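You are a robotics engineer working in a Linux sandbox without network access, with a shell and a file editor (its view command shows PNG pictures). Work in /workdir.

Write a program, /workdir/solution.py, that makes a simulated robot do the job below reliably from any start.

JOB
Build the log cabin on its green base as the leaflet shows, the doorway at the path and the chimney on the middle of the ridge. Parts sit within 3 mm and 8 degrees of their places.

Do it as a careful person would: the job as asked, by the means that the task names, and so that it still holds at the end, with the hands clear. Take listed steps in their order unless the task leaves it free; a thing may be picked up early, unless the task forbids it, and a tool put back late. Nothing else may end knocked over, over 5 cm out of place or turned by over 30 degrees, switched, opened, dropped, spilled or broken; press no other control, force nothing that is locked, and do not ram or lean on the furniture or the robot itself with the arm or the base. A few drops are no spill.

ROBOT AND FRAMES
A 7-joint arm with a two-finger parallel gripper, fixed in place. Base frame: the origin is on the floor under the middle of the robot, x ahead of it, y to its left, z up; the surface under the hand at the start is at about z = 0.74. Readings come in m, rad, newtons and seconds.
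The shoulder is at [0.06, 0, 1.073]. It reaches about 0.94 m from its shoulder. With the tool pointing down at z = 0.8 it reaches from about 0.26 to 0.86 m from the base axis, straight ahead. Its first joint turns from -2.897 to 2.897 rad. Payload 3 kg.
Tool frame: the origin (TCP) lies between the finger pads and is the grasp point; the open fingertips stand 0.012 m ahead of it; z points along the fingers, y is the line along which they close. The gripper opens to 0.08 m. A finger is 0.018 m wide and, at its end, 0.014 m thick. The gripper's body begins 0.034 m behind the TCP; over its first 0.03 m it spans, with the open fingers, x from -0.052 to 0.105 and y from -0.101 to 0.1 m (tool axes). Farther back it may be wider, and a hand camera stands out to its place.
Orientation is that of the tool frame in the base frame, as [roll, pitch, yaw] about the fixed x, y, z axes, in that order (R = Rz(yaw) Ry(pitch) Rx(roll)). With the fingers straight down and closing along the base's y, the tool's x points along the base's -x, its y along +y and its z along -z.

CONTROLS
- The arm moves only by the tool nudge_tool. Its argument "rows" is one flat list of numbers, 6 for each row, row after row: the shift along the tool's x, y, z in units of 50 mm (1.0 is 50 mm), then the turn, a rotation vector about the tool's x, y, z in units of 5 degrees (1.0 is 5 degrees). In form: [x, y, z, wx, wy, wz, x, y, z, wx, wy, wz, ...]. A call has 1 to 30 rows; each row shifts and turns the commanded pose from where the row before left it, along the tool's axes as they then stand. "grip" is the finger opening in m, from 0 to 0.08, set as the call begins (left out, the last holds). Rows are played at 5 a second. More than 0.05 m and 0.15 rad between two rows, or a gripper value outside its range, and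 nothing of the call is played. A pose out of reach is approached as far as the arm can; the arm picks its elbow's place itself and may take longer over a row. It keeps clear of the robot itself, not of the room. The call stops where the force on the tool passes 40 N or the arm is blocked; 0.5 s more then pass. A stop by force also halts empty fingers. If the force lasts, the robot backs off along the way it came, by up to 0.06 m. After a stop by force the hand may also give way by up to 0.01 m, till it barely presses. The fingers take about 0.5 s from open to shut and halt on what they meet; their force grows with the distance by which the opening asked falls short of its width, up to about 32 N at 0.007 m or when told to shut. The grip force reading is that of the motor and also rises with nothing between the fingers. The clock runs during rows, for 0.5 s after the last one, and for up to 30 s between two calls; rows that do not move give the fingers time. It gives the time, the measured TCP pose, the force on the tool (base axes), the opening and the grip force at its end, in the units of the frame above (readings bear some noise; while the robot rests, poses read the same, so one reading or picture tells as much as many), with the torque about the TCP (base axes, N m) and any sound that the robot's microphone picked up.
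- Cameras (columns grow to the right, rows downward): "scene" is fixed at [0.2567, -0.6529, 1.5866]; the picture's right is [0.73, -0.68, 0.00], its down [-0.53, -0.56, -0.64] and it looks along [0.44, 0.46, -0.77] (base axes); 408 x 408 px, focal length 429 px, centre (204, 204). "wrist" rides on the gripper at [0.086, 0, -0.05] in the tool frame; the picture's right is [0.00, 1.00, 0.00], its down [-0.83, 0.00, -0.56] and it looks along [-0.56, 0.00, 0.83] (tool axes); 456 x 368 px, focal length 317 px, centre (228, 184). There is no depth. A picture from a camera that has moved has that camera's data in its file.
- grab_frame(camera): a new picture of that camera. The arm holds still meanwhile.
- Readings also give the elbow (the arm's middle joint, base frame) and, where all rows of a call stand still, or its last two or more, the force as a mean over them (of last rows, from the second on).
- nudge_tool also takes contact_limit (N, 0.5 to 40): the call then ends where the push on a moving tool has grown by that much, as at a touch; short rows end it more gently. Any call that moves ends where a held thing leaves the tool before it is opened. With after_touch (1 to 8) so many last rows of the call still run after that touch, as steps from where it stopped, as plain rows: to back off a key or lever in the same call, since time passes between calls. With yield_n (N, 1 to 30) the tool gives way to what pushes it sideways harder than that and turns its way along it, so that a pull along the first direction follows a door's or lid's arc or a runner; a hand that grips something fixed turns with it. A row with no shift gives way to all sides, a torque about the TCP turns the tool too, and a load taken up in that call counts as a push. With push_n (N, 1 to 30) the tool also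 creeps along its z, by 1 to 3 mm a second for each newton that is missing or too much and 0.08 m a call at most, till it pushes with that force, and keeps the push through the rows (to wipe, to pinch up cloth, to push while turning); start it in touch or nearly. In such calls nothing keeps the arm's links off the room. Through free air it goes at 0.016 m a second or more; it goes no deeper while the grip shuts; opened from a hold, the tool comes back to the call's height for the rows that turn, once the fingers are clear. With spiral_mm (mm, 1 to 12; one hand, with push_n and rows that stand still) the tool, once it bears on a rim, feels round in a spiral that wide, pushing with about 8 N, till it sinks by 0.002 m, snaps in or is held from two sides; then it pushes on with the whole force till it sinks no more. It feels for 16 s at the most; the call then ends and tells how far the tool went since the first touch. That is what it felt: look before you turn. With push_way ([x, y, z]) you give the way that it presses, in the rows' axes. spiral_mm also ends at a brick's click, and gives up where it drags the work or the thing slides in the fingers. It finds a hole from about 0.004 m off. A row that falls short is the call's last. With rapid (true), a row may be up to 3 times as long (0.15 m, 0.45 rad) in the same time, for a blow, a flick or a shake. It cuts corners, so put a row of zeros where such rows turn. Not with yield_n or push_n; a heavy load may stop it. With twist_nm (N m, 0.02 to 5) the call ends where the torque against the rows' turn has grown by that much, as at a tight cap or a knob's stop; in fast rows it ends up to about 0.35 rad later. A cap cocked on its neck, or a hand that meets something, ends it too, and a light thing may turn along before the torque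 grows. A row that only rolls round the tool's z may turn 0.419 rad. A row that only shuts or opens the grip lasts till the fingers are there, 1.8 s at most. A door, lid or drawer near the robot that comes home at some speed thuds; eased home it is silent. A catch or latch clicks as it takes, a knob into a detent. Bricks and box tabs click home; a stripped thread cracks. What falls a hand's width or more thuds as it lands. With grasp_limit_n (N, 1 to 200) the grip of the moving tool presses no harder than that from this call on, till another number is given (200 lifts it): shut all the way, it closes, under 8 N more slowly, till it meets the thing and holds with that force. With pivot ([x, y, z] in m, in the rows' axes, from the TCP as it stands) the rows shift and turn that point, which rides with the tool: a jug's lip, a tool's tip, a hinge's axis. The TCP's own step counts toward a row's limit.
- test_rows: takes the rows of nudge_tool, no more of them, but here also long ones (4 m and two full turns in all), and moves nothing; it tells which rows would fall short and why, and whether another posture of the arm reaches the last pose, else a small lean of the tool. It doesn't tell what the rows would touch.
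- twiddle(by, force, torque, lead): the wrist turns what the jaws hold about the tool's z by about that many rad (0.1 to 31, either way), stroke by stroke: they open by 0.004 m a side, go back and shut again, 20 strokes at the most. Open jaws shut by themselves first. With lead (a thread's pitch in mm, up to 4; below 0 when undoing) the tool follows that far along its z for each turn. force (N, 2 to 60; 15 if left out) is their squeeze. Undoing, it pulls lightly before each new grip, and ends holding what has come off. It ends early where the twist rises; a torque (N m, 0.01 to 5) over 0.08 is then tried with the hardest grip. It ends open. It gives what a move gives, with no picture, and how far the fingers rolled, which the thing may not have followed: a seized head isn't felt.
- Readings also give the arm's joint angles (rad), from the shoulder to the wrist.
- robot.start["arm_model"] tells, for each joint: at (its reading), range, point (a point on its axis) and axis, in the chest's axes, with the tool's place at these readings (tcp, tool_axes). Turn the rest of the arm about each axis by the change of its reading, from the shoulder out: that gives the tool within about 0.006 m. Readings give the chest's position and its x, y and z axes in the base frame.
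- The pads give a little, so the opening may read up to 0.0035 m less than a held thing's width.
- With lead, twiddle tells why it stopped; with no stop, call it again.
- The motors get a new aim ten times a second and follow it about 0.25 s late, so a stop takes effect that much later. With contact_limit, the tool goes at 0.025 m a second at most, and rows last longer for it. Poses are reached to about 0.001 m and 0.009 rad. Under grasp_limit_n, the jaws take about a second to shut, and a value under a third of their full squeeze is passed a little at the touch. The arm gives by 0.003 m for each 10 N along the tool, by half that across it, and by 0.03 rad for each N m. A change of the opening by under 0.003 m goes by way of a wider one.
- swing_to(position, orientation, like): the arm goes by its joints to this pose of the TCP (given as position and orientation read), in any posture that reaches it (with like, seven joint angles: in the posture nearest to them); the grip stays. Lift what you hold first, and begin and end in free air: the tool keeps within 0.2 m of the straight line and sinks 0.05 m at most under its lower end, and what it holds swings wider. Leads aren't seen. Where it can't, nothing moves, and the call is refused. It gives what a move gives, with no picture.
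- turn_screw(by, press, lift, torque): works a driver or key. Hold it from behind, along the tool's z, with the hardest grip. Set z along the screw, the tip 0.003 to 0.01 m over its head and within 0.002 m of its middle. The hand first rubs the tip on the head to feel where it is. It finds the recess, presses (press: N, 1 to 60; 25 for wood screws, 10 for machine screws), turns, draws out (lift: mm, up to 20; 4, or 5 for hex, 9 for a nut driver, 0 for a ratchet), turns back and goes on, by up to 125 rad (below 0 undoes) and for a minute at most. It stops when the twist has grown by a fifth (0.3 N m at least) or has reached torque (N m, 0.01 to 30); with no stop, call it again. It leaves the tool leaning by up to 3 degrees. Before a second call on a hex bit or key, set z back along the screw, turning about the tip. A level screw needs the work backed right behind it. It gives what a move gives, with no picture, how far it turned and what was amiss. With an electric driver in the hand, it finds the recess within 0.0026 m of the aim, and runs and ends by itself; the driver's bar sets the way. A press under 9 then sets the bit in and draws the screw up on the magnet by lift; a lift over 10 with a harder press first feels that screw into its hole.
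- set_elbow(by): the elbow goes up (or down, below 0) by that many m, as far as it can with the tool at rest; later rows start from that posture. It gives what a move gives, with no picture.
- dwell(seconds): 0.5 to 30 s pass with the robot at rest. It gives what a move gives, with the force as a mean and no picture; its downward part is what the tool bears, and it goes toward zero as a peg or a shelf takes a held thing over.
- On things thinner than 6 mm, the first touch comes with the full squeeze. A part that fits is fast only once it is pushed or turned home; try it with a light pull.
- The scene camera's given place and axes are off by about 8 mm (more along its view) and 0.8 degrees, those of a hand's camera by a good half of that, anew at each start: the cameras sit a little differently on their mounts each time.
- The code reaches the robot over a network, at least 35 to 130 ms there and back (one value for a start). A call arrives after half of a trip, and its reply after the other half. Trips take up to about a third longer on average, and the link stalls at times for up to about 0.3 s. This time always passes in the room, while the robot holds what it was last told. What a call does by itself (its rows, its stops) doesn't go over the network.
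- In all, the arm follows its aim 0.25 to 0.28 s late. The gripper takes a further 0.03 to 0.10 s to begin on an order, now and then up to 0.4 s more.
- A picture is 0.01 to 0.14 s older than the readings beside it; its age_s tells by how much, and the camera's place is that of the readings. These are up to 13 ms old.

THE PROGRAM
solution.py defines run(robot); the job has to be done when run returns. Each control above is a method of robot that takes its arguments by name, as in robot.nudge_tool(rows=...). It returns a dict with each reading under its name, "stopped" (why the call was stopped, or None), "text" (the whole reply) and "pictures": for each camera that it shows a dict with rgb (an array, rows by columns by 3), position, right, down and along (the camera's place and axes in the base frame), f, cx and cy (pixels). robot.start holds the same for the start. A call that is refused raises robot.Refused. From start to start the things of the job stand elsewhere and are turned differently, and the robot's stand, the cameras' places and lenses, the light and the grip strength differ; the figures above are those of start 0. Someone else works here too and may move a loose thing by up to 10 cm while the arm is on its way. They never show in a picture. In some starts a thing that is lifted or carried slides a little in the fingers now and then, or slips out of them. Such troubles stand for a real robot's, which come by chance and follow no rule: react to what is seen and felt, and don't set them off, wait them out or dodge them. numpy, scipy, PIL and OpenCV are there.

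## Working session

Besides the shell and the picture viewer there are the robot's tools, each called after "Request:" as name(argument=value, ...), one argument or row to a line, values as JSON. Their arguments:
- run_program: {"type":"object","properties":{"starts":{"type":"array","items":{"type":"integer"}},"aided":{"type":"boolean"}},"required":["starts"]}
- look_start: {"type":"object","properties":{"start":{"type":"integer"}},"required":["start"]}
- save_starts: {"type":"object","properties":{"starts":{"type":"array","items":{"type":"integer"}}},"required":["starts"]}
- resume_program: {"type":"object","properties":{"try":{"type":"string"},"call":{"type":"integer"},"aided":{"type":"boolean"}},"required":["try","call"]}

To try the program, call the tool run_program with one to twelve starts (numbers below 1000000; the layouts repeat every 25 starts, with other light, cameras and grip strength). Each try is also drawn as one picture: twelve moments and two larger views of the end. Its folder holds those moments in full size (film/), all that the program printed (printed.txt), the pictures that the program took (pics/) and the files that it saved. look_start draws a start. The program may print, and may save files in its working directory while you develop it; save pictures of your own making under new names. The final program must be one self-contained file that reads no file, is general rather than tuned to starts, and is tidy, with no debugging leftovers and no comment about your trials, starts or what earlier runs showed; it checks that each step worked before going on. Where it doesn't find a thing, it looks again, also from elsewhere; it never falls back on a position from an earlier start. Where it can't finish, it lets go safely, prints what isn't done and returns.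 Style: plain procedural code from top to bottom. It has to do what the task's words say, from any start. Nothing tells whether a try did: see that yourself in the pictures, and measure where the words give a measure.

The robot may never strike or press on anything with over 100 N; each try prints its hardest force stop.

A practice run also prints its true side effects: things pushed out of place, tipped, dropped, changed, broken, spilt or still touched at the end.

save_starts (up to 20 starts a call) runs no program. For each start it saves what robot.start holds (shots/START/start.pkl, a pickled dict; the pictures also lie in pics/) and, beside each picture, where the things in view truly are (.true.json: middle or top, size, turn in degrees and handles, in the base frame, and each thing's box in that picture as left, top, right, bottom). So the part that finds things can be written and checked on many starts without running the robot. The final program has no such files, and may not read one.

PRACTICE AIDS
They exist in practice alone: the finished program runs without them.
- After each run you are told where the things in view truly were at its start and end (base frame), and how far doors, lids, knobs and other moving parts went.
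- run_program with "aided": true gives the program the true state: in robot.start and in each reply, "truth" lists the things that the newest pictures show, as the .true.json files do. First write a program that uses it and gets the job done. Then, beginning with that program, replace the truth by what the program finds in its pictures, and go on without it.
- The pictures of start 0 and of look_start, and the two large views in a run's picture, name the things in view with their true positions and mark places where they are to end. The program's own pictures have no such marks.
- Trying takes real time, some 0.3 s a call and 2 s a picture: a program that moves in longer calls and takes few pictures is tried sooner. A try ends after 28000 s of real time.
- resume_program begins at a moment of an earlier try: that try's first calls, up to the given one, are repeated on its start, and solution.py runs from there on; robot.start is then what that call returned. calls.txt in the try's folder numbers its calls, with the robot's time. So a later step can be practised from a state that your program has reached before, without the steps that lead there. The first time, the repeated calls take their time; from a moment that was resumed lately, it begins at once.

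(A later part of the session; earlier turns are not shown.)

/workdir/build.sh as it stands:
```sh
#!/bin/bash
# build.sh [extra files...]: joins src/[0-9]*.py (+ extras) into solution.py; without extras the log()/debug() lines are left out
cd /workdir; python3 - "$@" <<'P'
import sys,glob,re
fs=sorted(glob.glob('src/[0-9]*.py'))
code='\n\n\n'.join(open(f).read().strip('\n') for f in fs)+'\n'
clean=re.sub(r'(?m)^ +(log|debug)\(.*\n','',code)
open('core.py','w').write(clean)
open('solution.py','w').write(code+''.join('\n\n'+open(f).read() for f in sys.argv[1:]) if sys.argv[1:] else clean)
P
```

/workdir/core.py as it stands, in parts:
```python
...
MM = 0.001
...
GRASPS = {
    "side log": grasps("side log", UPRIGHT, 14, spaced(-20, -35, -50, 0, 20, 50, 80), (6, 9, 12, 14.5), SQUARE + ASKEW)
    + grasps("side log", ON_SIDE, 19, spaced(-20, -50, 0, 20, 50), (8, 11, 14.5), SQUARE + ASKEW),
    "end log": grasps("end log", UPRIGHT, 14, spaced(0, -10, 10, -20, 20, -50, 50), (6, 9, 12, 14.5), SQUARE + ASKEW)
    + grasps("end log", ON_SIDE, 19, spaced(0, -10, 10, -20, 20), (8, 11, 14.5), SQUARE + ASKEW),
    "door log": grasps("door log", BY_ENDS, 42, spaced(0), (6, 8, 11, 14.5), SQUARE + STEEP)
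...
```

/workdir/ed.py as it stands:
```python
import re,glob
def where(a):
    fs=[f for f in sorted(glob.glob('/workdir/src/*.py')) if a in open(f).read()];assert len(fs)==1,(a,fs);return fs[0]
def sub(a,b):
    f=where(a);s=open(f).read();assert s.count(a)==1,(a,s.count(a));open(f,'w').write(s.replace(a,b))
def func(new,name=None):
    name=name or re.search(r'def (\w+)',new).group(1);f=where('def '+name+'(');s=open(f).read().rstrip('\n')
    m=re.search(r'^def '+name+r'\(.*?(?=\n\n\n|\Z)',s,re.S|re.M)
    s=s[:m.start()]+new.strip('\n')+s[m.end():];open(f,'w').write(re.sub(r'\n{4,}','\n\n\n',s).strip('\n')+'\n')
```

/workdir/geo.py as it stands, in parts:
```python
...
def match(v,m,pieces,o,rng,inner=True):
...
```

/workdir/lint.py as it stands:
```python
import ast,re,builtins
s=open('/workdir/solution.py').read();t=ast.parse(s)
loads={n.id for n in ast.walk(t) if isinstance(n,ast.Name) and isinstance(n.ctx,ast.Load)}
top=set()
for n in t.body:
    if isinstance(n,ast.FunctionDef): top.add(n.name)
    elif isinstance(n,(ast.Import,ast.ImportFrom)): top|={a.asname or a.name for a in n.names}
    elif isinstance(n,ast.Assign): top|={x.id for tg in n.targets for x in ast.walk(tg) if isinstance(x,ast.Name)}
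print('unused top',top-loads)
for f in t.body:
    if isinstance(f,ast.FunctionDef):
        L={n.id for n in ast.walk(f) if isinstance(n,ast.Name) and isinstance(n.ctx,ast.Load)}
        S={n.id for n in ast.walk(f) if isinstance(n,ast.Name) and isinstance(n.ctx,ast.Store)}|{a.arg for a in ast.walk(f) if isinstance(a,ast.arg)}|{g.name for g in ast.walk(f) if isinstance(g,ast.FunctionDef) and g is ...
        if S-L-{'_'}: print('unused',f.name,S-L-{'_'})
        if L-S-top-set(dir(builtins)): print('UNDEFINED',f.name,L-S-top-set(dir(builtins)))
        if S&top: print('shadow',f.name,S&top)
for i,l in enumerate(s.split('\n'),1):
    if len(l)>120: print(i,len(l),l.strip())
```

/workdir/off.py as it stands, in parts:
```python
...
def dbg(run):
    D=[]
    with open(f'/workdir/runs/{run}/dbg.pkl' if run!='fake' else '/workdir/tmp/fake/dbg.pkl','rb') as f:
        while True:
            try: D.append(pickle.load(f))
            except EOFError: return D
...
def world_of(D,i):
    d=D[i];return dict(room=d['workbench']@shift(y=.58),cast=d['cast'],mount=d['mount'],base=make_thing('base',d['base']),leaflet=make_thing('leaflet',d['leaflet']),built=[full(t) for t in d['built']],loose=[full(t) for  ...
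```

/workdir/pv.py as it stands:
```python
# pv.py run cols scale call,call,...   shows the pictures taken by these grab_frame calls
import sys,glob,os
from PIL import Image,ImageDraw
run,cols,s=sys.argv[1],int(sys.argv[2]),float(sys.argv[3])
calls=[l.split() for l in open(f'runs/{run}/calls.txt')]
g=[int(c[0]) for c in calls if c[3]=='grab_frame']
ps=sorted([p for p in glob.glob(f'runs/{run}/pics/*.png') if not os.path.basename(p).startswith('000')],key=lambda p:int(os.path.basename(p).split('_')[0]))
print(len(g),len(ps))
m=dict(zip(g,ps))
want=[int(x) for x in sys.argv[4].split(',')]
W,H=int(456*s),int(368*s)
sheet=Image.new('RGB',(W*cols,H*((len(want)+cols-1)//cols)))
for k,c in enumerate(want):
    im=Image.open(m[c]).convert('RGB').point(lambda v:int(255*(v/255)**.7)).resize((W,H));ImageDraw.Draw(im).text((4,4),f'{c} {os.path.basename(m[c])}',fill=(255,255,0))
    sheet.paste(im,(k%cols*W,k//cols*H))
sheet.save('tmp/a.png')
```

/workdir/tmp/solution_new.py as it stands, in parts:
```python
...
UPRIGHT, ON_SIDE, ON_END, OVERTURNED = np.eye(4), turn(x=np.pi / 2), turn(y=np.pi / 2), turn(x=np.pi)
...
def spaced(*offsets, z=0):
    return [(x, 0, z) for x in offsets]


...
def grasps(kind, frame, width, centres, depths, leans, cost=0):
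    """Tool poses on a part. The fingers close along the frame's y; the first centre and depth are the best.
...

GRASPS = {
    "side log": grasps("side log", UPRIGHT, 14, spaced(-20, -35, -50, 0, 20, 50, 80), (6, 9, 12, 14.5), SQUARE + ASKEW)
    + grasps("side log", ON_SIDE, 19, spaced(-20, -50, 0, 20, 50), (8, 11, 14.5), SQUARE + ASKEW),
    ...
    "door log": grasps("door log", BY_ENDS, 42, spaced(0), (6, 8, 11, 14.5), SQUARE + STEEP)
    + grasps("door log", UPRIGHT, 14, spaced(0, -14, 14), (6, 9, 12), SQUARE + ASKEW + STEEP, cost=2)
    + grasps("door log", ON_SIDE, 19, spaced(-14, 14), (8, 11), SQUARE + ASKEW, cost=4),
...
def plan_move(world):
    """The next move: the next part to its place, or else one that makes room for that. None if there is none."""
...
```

View /workdir/tmp/a.png

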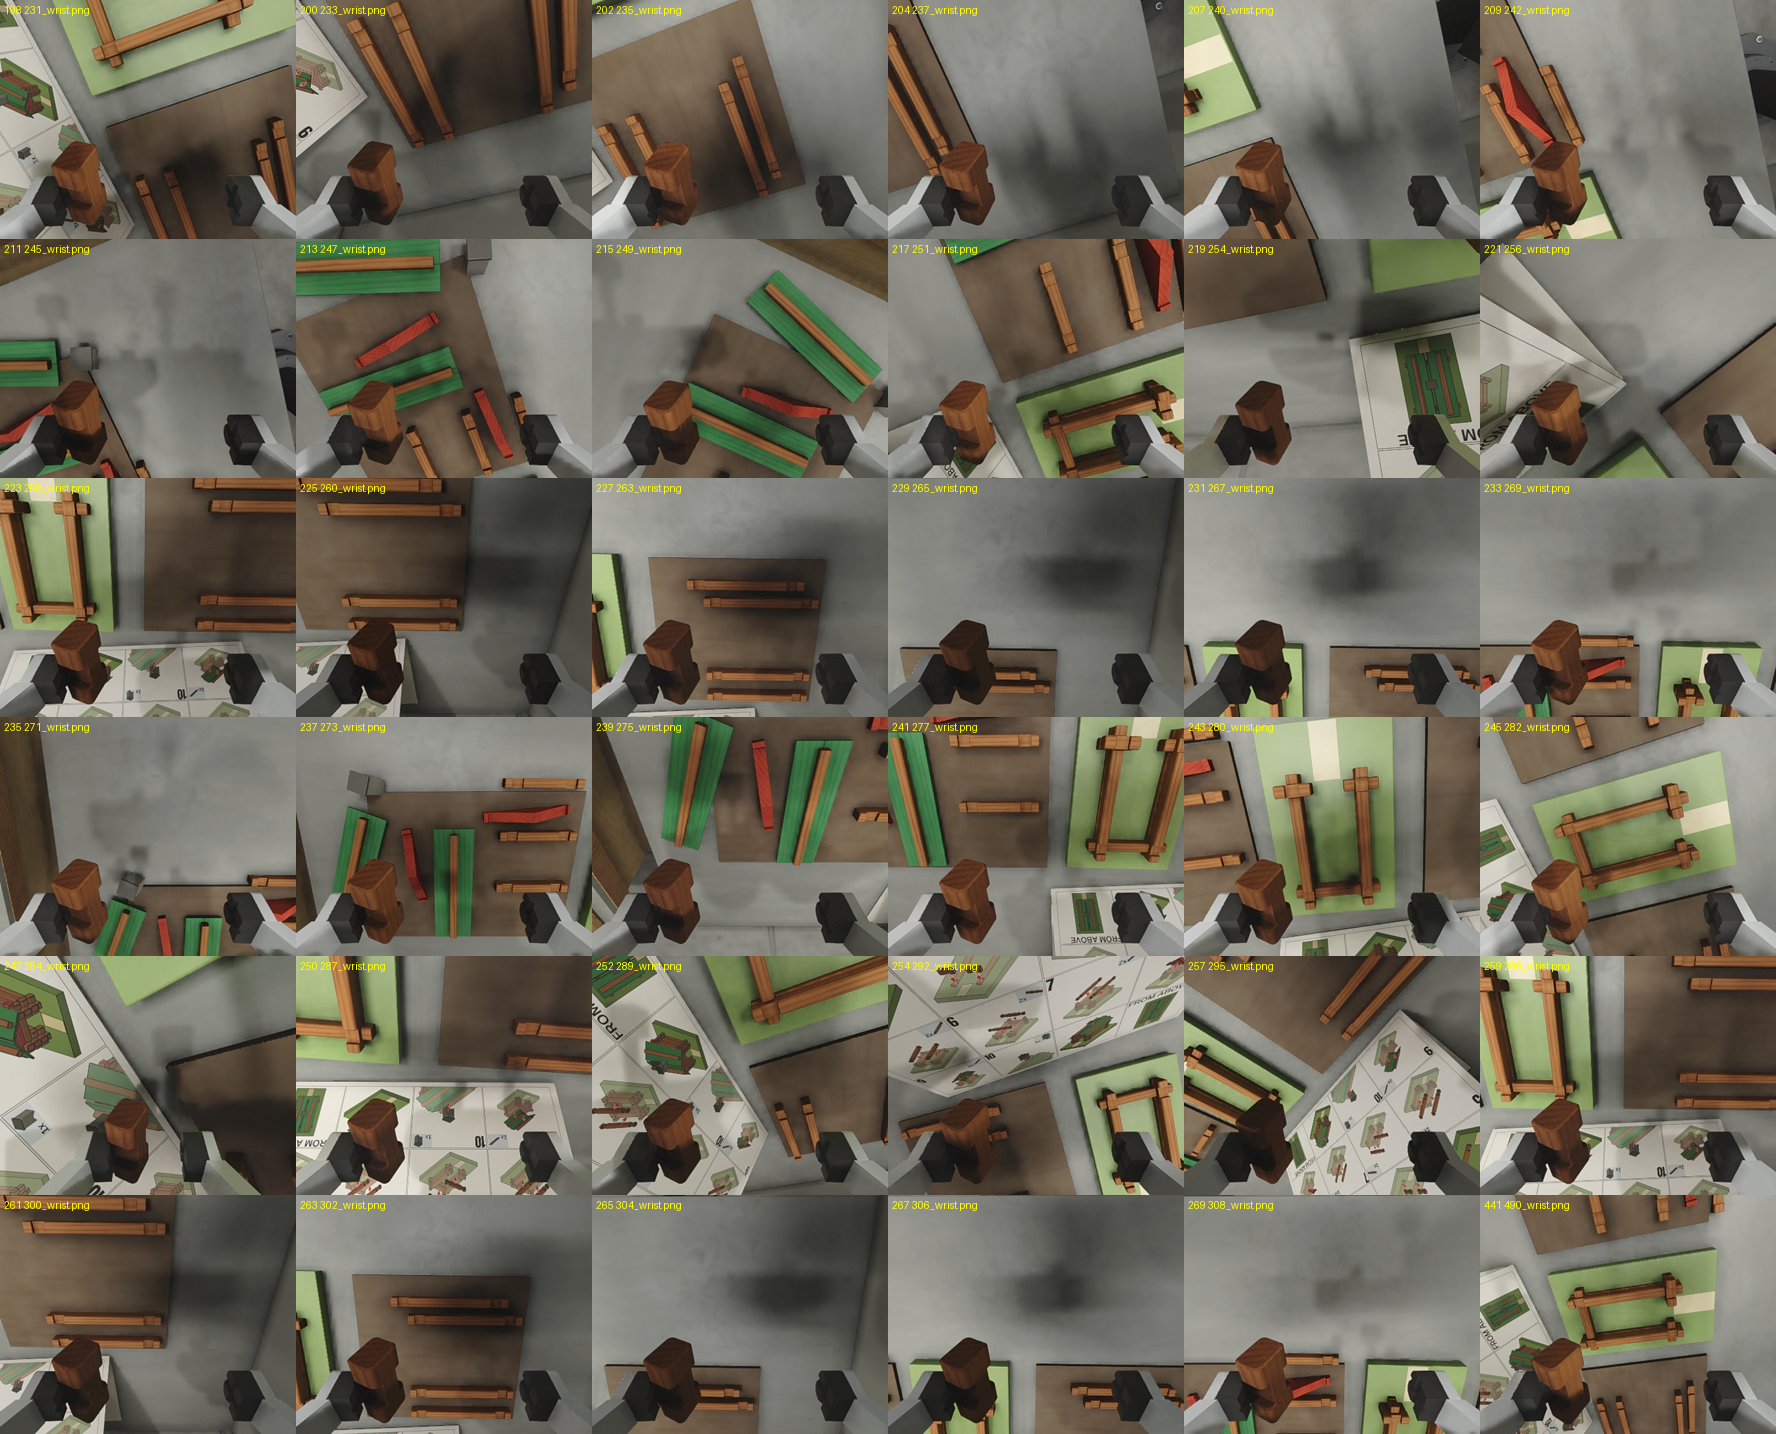

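View /workdir/runs/063_start418/film.png

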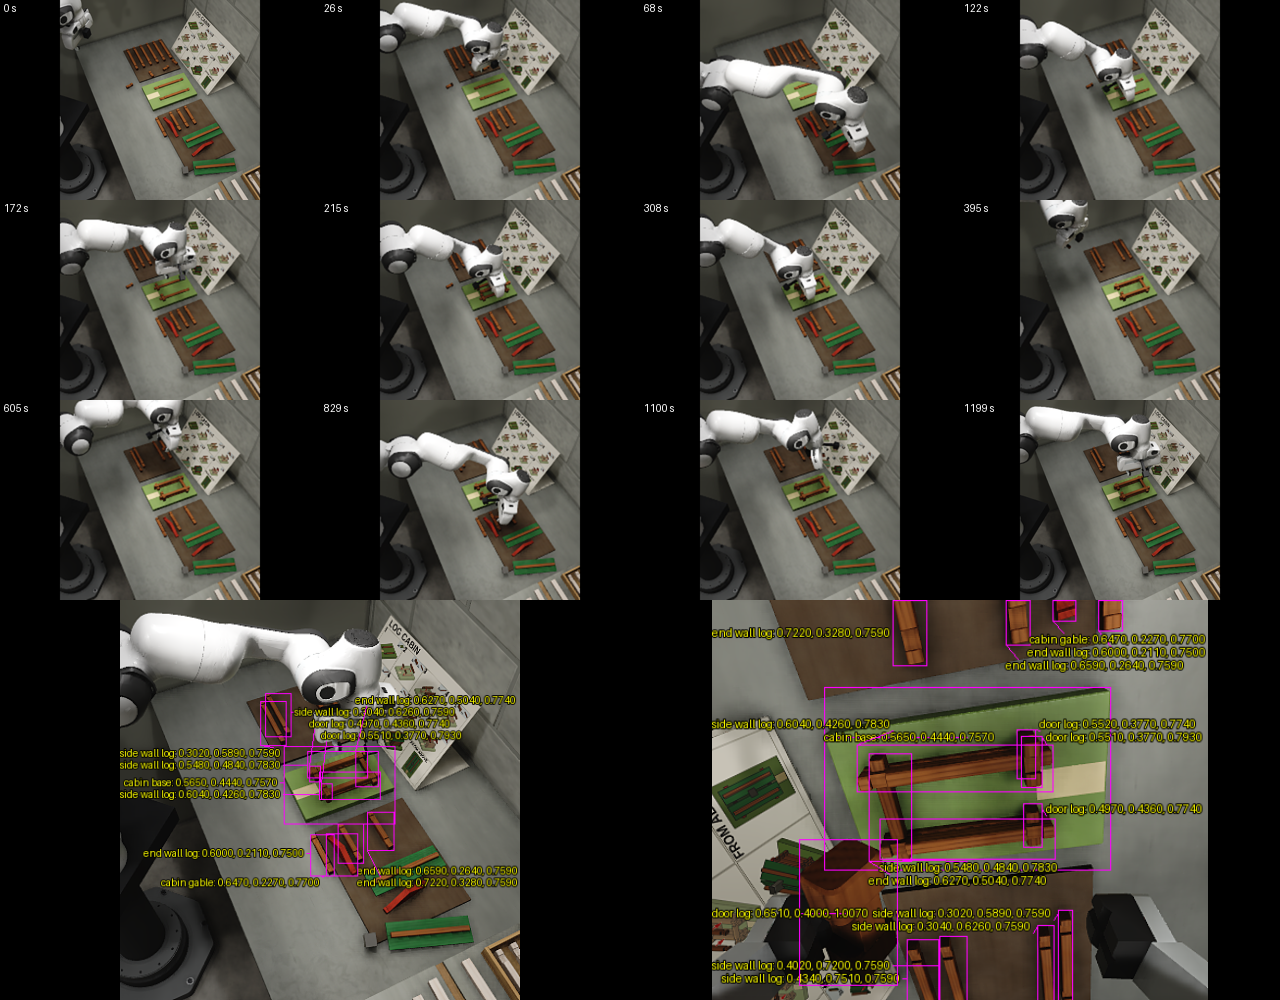

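```bash
cd /workdir && python3 pv.py 063_start418 3 1 171,173,179,181,188,247; sed -n 150,200p src/10_kit.py; python3 - <<'P'
from core import *
for k,G in GRASPS.items():
    seen={}
    for g in G:
        p=g['square']
        key=(round(g['width']/MM),tuple(np.round(p[:3,1]).astype(int)))
        seen.setdefault(key,set()).add(round(p[0,3]/MM))
    if 'log' in k: print(k,{a:(min(b),max(b)) for a,b in seen.items()})
P
grep -h "door log t" runs/05[4-9]*/log.txt runs/06[01]*/log.txt | grep -o "grasp.*" | awk '{print $8,$NF}' | sort | uniq -c;  grep -h "door log t" runs/05[4-9]*/log.txt runs/06[01]*/log.txt | grep False | cut -c1-170 | head -50
```

```text
176 176


def gable_solids():
    def top(x):
        return x, APEX - abs(x) * np.tan(SLOPE)

    wing = [[(31.8, 4.7), (48.4, 4.7), top(48.4), top(31.8)],
            [(48.4, 0), (EAVE, 0), top(EAVE), top(48.4)],
            [(EAVE, 0), (65.8, 0), (65.8, 9.5), (60.4, 12.6), top(EAVE)]]
    polygons = [[(-31.8, 0), (31.8, 0), top(31.8), top(0), top(-31.8)]]
    polygons += [np.array(polygon) * (side, 1) for polygon in wing for side in (-1, 1)]
    return [prism(np.array(polygon) - (0, APEX / 2), 1, -7.1, 7.1, "red") for polygon in polygons]


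def make_shape(solids, hull, flips):
    """Solids with points along their edges, a coarser hull, and the half turns that keep them alike."""
    samples, colours = [], []
    for solid in solids:
        for start, end, normal_a, normal_b in solid["edges"]:
            length = np.linalg.norm(end - start)
            count = int(np.clip(round(length / (2 * MM)), 1, 8 + length / (6 * MM)))
            points = start + (end - start) * (np.arange(count)[:, None] + 0.5) / count
            for other in solids:
                if other is not solid:
                    margin = 0.1 * MM if other["colour"] == solid["colour"] else -0.1 * MM
                    points = points[outside(other, points) > margin]
            samples += [(point, (end - start) / length, normal_a, normal_b) for point in points]
            colours += [solid["colour"]] * len(points)
    corners = np.vstack([solid["corners"] for solid in hull])
    return {"solids": solids, "hull": hull, "samples": np.array(samples),
            "colours": np.array(colours), "corners": corners,
            "radius": np.linalg.norm(corners, axis=1).max(),
            "alike": [np.eye(4)] + [turn(*np.pi * np.eye(3)[axis]) for axis in flips]}


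def log_shape(half, notches):
    return make_shape(log_solids(half, notches), [box(-half, half, -7, 7, -9.5, 9.5)], (0, 1, 2))


# Each part has its origin in the middle, x along its length (the chimney: along its groove)
# and z up. The base has it on the lawn under the cabin's middle, with the path towards -x,
# the leaflet in the middle of its foot, with x pointing away from the reader, and the
# workbench that stands to the right of the table has it on the table's edge.
SHAPES = {
    "side log": log_shape(90, (-HALF_LONG, HALF_LONG)),
    "end log": log_shape(59, (-HALF_WIDE, HALF_WIDE)),
    "door log": log_shape(21, (0,)),
    "gable": make_shape(
        gable_solids(),
        [prism([(-66, -21.3), (66, -21.3), (66, -10), (0, 21.3), (-66, -10)], 1, -7, 7)], (2,)),
    "roof panel": make_shape(
side log {(14, (np.int64(0), np.int64(1), np.int64(0))): (-61, 91), (19, (np.int64(0), np.int64(0), np.int64(1))): (-61, 61)}
end log {(14, (np.int64(0), np.int64(1), np.int64(0))): (-61, 61), (19, (np.int64(0), np.int64(0), np.int64(1))): (-31, 31)}
door log {(42, (np.int64(-1), np.int64(0), np.int64(0))): (0, 0), (14, (np.int64(0), np.int64(1), np.int64(0))): (-26, 26), (19, (np.int64(0), np.int64(0), np.int64(1))): (-22, 22)}
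      3 21 False
     19 34 False
      1 39 False
     10 49 True
      4 54 True
      7 62 False
    316 62 True
6 door log t 303.2 from [458.1 142. 748.2] [-0. 1. 0.01] grasp [0. 12.6 7.3] [-0. -0.87 -0.5] 62 [0. 0.26 0.97] False
6 door log t 317.6 from [636.9 81.8 755.7] [0.29 -0. 0.96] grasp [-14. 0. 6.] [0. 0. -1.] 34 [0. 0. 1.] False
5 door log t 255.2 from [708.3 132.3 759.4] [-0. 0.01 1.] grasp [0. 0. 6.] [0. 0. -1.] 34 [0. 0. 1.] False
6 door log t 327.6 from [757.8 84.6 755.4] [-0.31 -0. 0.95] grasp [-14. 0. 6.] [0. 0. -1.] 34 [0. 0. 1.] False
6 door log t 350.1 from [786.2 100.7 758.6] [-0. 0. 1.] grasp [0. 0. 6.] [0. 0. -1.] 34 [0. 0. 1.] False
6 door log t 301.1 from [575.2 137. 759.9] [-0. -0.01 1.] grasp [0. 0. 6.] [0. 0. -1.] 34 [0. 0. 1.] False
6 door log t 318.4 from [525.7 654.6 760.5] [-0. -0. 1.] grasp [-1.6 0. 8.9] [0.17 0. -0.98] 34 [0. 0. 1.] False
6 door log t 292.4 from [526.9 662.5 759.7] [0. 0.01 1.] grasp [0. 1.9 11.8] [0. -0.26 -0.97] 21 [0. 0. 1.] False
6 door log t 295.7 from [715.9 81.8 747.3] [-0. 1. -0.] grasp [-0. -8.4 7.1] [0. 0.77 -0.64] 62 [0. -0.26 0.97] False
6 door log t 299.4 from [771.9 138.9 755.7] [0.3 -0.01 0.95] grasp [-14. 0. 6.] [0. 0. -1.] 34 [0. 0. 1.] False
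5 door log t 307.6 from [716.1 177.8 758.6] [-0.01 -0. 1.] grasp [-14. 0. 6.] [0. 0. -1.] 34 [0. 0. 1.] False
6 door log t 374.1 from [457.7 142.8 748.] [0. 1. 0.] grasp [0. 12.6 7.3] [-0. -0.87 -0.5] 62 [0. 0.26 0.97] False
0 door log t 211.1 from [674. -104. 779.5] [-0.38 0.49 0.79] grasp [0. 1.9 11.8] [0. -0.26 -0.97] 21 [0. 0. 1.] False
0 door log t 2413.5 from [541.5 -96.7 777.] [0.01 0. 1.] grasp [0. 0. 6.] [0. 0. -1.] 62 [0. 0. 1.] False
5 door log t 301.1 from [636.6 81.6 755.6] [0.29 -0.01 0.96] grasp [-14. 0. 6.] [0. 0. -1.] 34 [0. 0. 1.] False
6 door log t 382.2 from [528.5 149.8 758.8] [-0. 0.02 1.] grasp [0. 0. 6.] [0. 0. -1.] 34 [0. 0. 1.] False
5 door log t 250.4 from [768.2 145.6 758.2] [-0. -0. 1.] grasp [-14. 0. 6.] [0. 0. -1.] 34 [0. 0. 1.] False
6 door log t 391.9 from [757.9 84.4 755.2] [-0.31 -0. 0.95] grasp [-14. 0. 6.] [0. 0. -1.] 34 [0. 0. 1.] False
6 door log t 301.3 from [786.4 100.6 759.4] [0. 0. 1.] grasp [0. 0. 6.] [0. 0. -1.] 34 [0. 0. 1.] False
6 door log t 297.5 from [678.6 174.7 758.9] [0.01 -0. 1.] grasp [-14. 0. 6.] [0. 0. -1.] 34 [0. 0. 1.] False
6 door log t 309.9 from [525. 655.7 759.2] [0. 0. 1.] grasp [-1.6 0. 8.9] [0.17 0. -0.98] 34 [0. 0. 1.] False
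6 door log t 310.9 from [527.3 662.9 758.2] [0. 0.01 1.] grasp [0. 1.9 11.8] [0. -0.26 -0.97] 21 [0. 0. 1.] False
6 door log t 296.6 from [715.5 81.7 748.1] [-0. 1. 0.01] grasp [-0. -8.4 7.1] [0. 0.77 -0.64] 62 [0. -0.26 0.97] False
6 door log t 286.1 from [774. 138.8 753.] [0.29 -0.01 0.96] grasp [16.1 0. 5.6] [-0.34 0. -0.94] 34 [0. 0. 1.] False
6 door log t 348.2 from [458.6 142.1 748.1] [-0.01 1. 0.01] grasp [0. 12.6 7.3] [-0. -0.87 -0.5] 62 [0. 0.26 0.97] False
6 door log t 306.1 from [704. 88.8 758.4] [-0.01 0. 1.] grasp [0. 0. 6.] [0. 0. -1.] 34 [0. 0. 1.] False
6 door log t 327.1 from [479.5 706.4 759.6] [-0.01 1. -0.] grasp [19.5 -9.5 0.] [-0.5 0.87 -0.] 39 [0. -1. 0.] False
6 door log t 291.1 from [458. 141.6 748.5] [-0. 1. 0.01] grasp [0. 12.6 7.3] [-0. -0.87 -0.5] 62 [0. 0.26 0.97] False
6 door log t 499.1 from [704.1 88.6 758.1] [-0.01 0. 1.] grasp [0. 0. 6.] [0. 0. -1.] 34 [0. 0. 1.] False
6 door log t 290.6 from [772.6 138.7 755.3] [0.3 -0. 0.95] grasp [-14. 0. 6.] [0. 0. -1.] 34 [0. 0. 1.] False
```

View /workdir/tmp/a.png

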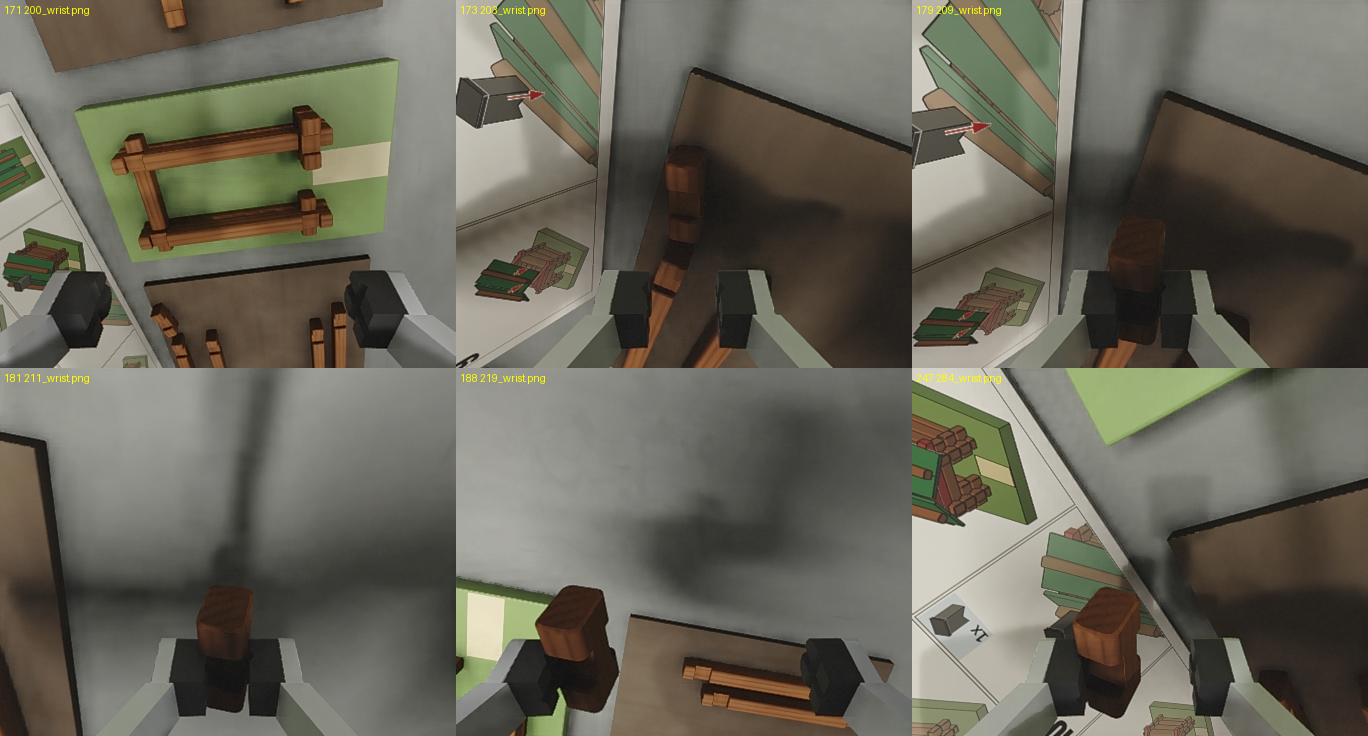

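```bash
cd /workdir && python3 - <<'P'
from ed import *
sub('''grasps("door log", UPRIGHT, 14, spaced(0, -14, 14), (6, 9, 12)''','''grasps("door log", UPRIGHT, 14, spaced(-10, 10, -14, 14), (6, 9, 12)''')
sub('''GRASPS = {
''','''# Logs are taken beside their notches, in which a finger pad could jam.
GRASPS = {
''')
P
./build.sh; cp solution.py tmp/solution_new.py; cp tmp/solution_063.py solution.py
cat > tmp/door.py <<'P'
import sys,os;os.environ['OMP_NUM_THREADS']='1';sys.path.insert(0,'/workdir')
from off import *
import re
cv2.setNumThreads(1)
cases=[]
for f in sorted(glob.glob('runs/05[7-9]*/log.txt')+glob.glob('runs/06[01]*/log.txt')):
    for l in open(f):
        m=re.match(r'(\d+) door log t \S+ from \[(.*?)\].*grasp (.*) (\d+) \[.*False',l)
        if m and int(m[4])<36: cases.append((f.split('/')[1],int(m[1]),np.array(m[2].split(),float)*MM,m[3]))
for run,n,at,old in cases[int(sys.argv[1])::2]:
    try: D=dbg(run)
    except FileNotFoundError: print(run,'none');continue
    i=[k for k,d in enumerate(D) if d['tag']=='close' and len(d['built'])==n and np.linalg.norm(d['part']['pose'][:3,3]-at)<.01][0]
    w=world_of(D,i);t=time.time();mv=plan_move(w)
    print(run,n,'old',old,'new',mv and (mv['part']['kind'],'stroke' if 'path' in mv else (mv['grasp']['pose'][:3,3]/MM,mv['grasp']['pose'][:3,2],round(mv['opening']/MM),mv['goal'][2,:3])),round(time.time()-t),flush=True)
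P
(timeout 200 python3 tmp/door.py 0 > tmp/da.txt 2>&1 &); timeout 200 python3 tmp/door.py 1 | sed 's/array//g'; sleep 5; sed 's/array//g' tmp/da.txt
```

```text
057_start240 6 old [0. 0. 6.] [0. 0. -1.] new ('door log', (([-10.,   0.,   6.]), ([ 0.,  0., -1.]), 34, ([0., 0., 1.]))) 2
057_start243 6 old [0. 1.9 11.8] [0. -0.26 -0.97] new ('door log', (([-10.  ,   1.87,  11.75]), ([ 0.  , -0.26, -0.97]), 21, ([0., 0., 1.]))) 1
058_start252 5 old [-14. 0. 6.] [0. 0. -1.] new ('door log', (([-10.,   0.,   6.]), ([ 0.,  0., -1.]), 34, ([0., 0., 1.]))) 2
059_start255 5 old [-14. 0. 6.] [0. 0. -1.] new ('door log', (([-14.,   0.,   6.]), ([ 0.,  0., -1.]), 34, ([0., 0., 1.]))) 2
059_start281 5 old [-14. 0. 6.] [0. 0. -1.] new ('door log', (([-10.,   0.,   6.]), ([ 0.,  0., -1.]), 34, ([0., 0., 1.]))) 2
059_start289 6 old [0. 0. 6.] [0. 0. -1.] new ('door log', (([-10.,   0.,   6.]), ([ 0.,  0., -1.]), 34, ([0., 0., 1.]))) 2
059_start292 6 old [-1.6 0. 8.9] [0.17 0. -0.98] new ('door log', (([-11.56,   0.  ,   8.86]), ([ 0.17,  0.  , -0.98]), 34, ([0., 0., 1.]))) 1
060_start296 6 old [16.1 0. 5.6] [-0.34 0. -0.94] new ('door log', (([-10.,   0.,   9.]), ([ 0.,  0., -1.]), 34, ([0., 0., 1.]))) 2
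061_start329 6 old [0. 0. 6.] [0. 0. -1.] new ('door log', (([-10.,   0.,   6.]), ([ 0.,  0., -1.]), 34, ([0., 0., 1.]))) 2
057_start239 6 old [0. 0. 6.] [0. 0. -1.] new ('door log', (([-10.,   0.,   6.]), ([ 0.,  0., -1.]), 34, ([0., 0., 1.]))) 2
057_start242 6 old [-1.6 0. 8.9] [0.17 0. -0.98] new ('door log', (([-11.56,   0.  ,   8.86]), ([ 0.17,  0.  , -0.98]), 34, ([0., 0., 1.]))) 1
057_start246 6 old [-14. 0. 6.] [0. 0. -1.] new ('door log', (([-10.,   0.,   6.]), ([ 0.,  0., -1.]), 34, ([0., 0., 1.]))) 2
058_start255 0 old [0. 1.9 11.8] [0. -0.26 -0.97] new ('door log', (([-10.  ,   1.87,  11.75]), ([ 0.  , -0.26, -0.97]), 21, ([0., 0., 1.]))) 1
059_start255 6 old [0. 0. 6.] [0. 0. -1.] new ('door log', (([-10.,   0.,   6.]), ([ 0.,  0., -1.]), 34, ([0., 0., 1.]))) 2
059_start283 6 old [-14. 0. 6.] [0. 0. -1.] new ('door log', (([-10.,   0.,   6.]), ([ 0.,  0., -1.]), 34, ([0., 0., 1.]))) 2
059_start290 6 old [-14. 0. 6.] [0. 0. -1.] new ('door log', (([-14.,   0.,   6.]), ([ 0.,  0., -1.]), 34, ([0., 0., 1.]))) 2
059_start293 6 old [0. 1.9 11.8] [0. -0.26 -0.97] new ('door log', (([-10.  ,   1.87,  11.75]), ([ 0.  , -0.26, -0.97]), 21, ([0., 0., 1.]))) 1
060_start304 6 old [0. 0. 6.] [0. 0. -1.] new ('door log', (([-10.,   0.,   6.]), ([ 0.,  0., -1.]), 34, ([0., 0., 1.]))) 2
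061_start346 6 old [-14. 0. 6.] [0. 0. -1.] new ('door log', (([-10.,   0.,   6.]), ([ 0.,  0., -1.]), 34, ([0., 0., 1.]))) 2
```

```bash
cd /workdir && ./build.sh && python3 lint.py; diff solution.py tmp/solution_063.py; awk 'length>120' solution.py; cp -r src tmp/src_064; cp solution.py tmp/solution_064.py
```

```text
unused top {'run'}
UNDEFINED run {'refusal'}
1268d1267
< # Logs are taken beside their notches, in which a finger pad could jam.
1275c1274
<     + grasps("door log", UPRIGHT, 14, spaced(-10, 10, -14, 14), (6, 9, 12), SQUARE + ASKEW + STEEP, cost=2)
---
>     + grasps("door log", UPRIGHT, 14, spaced(0, -14, 14), (6, 9, 12), SQUARE + ASKEW + STEEP, cost=2)
```

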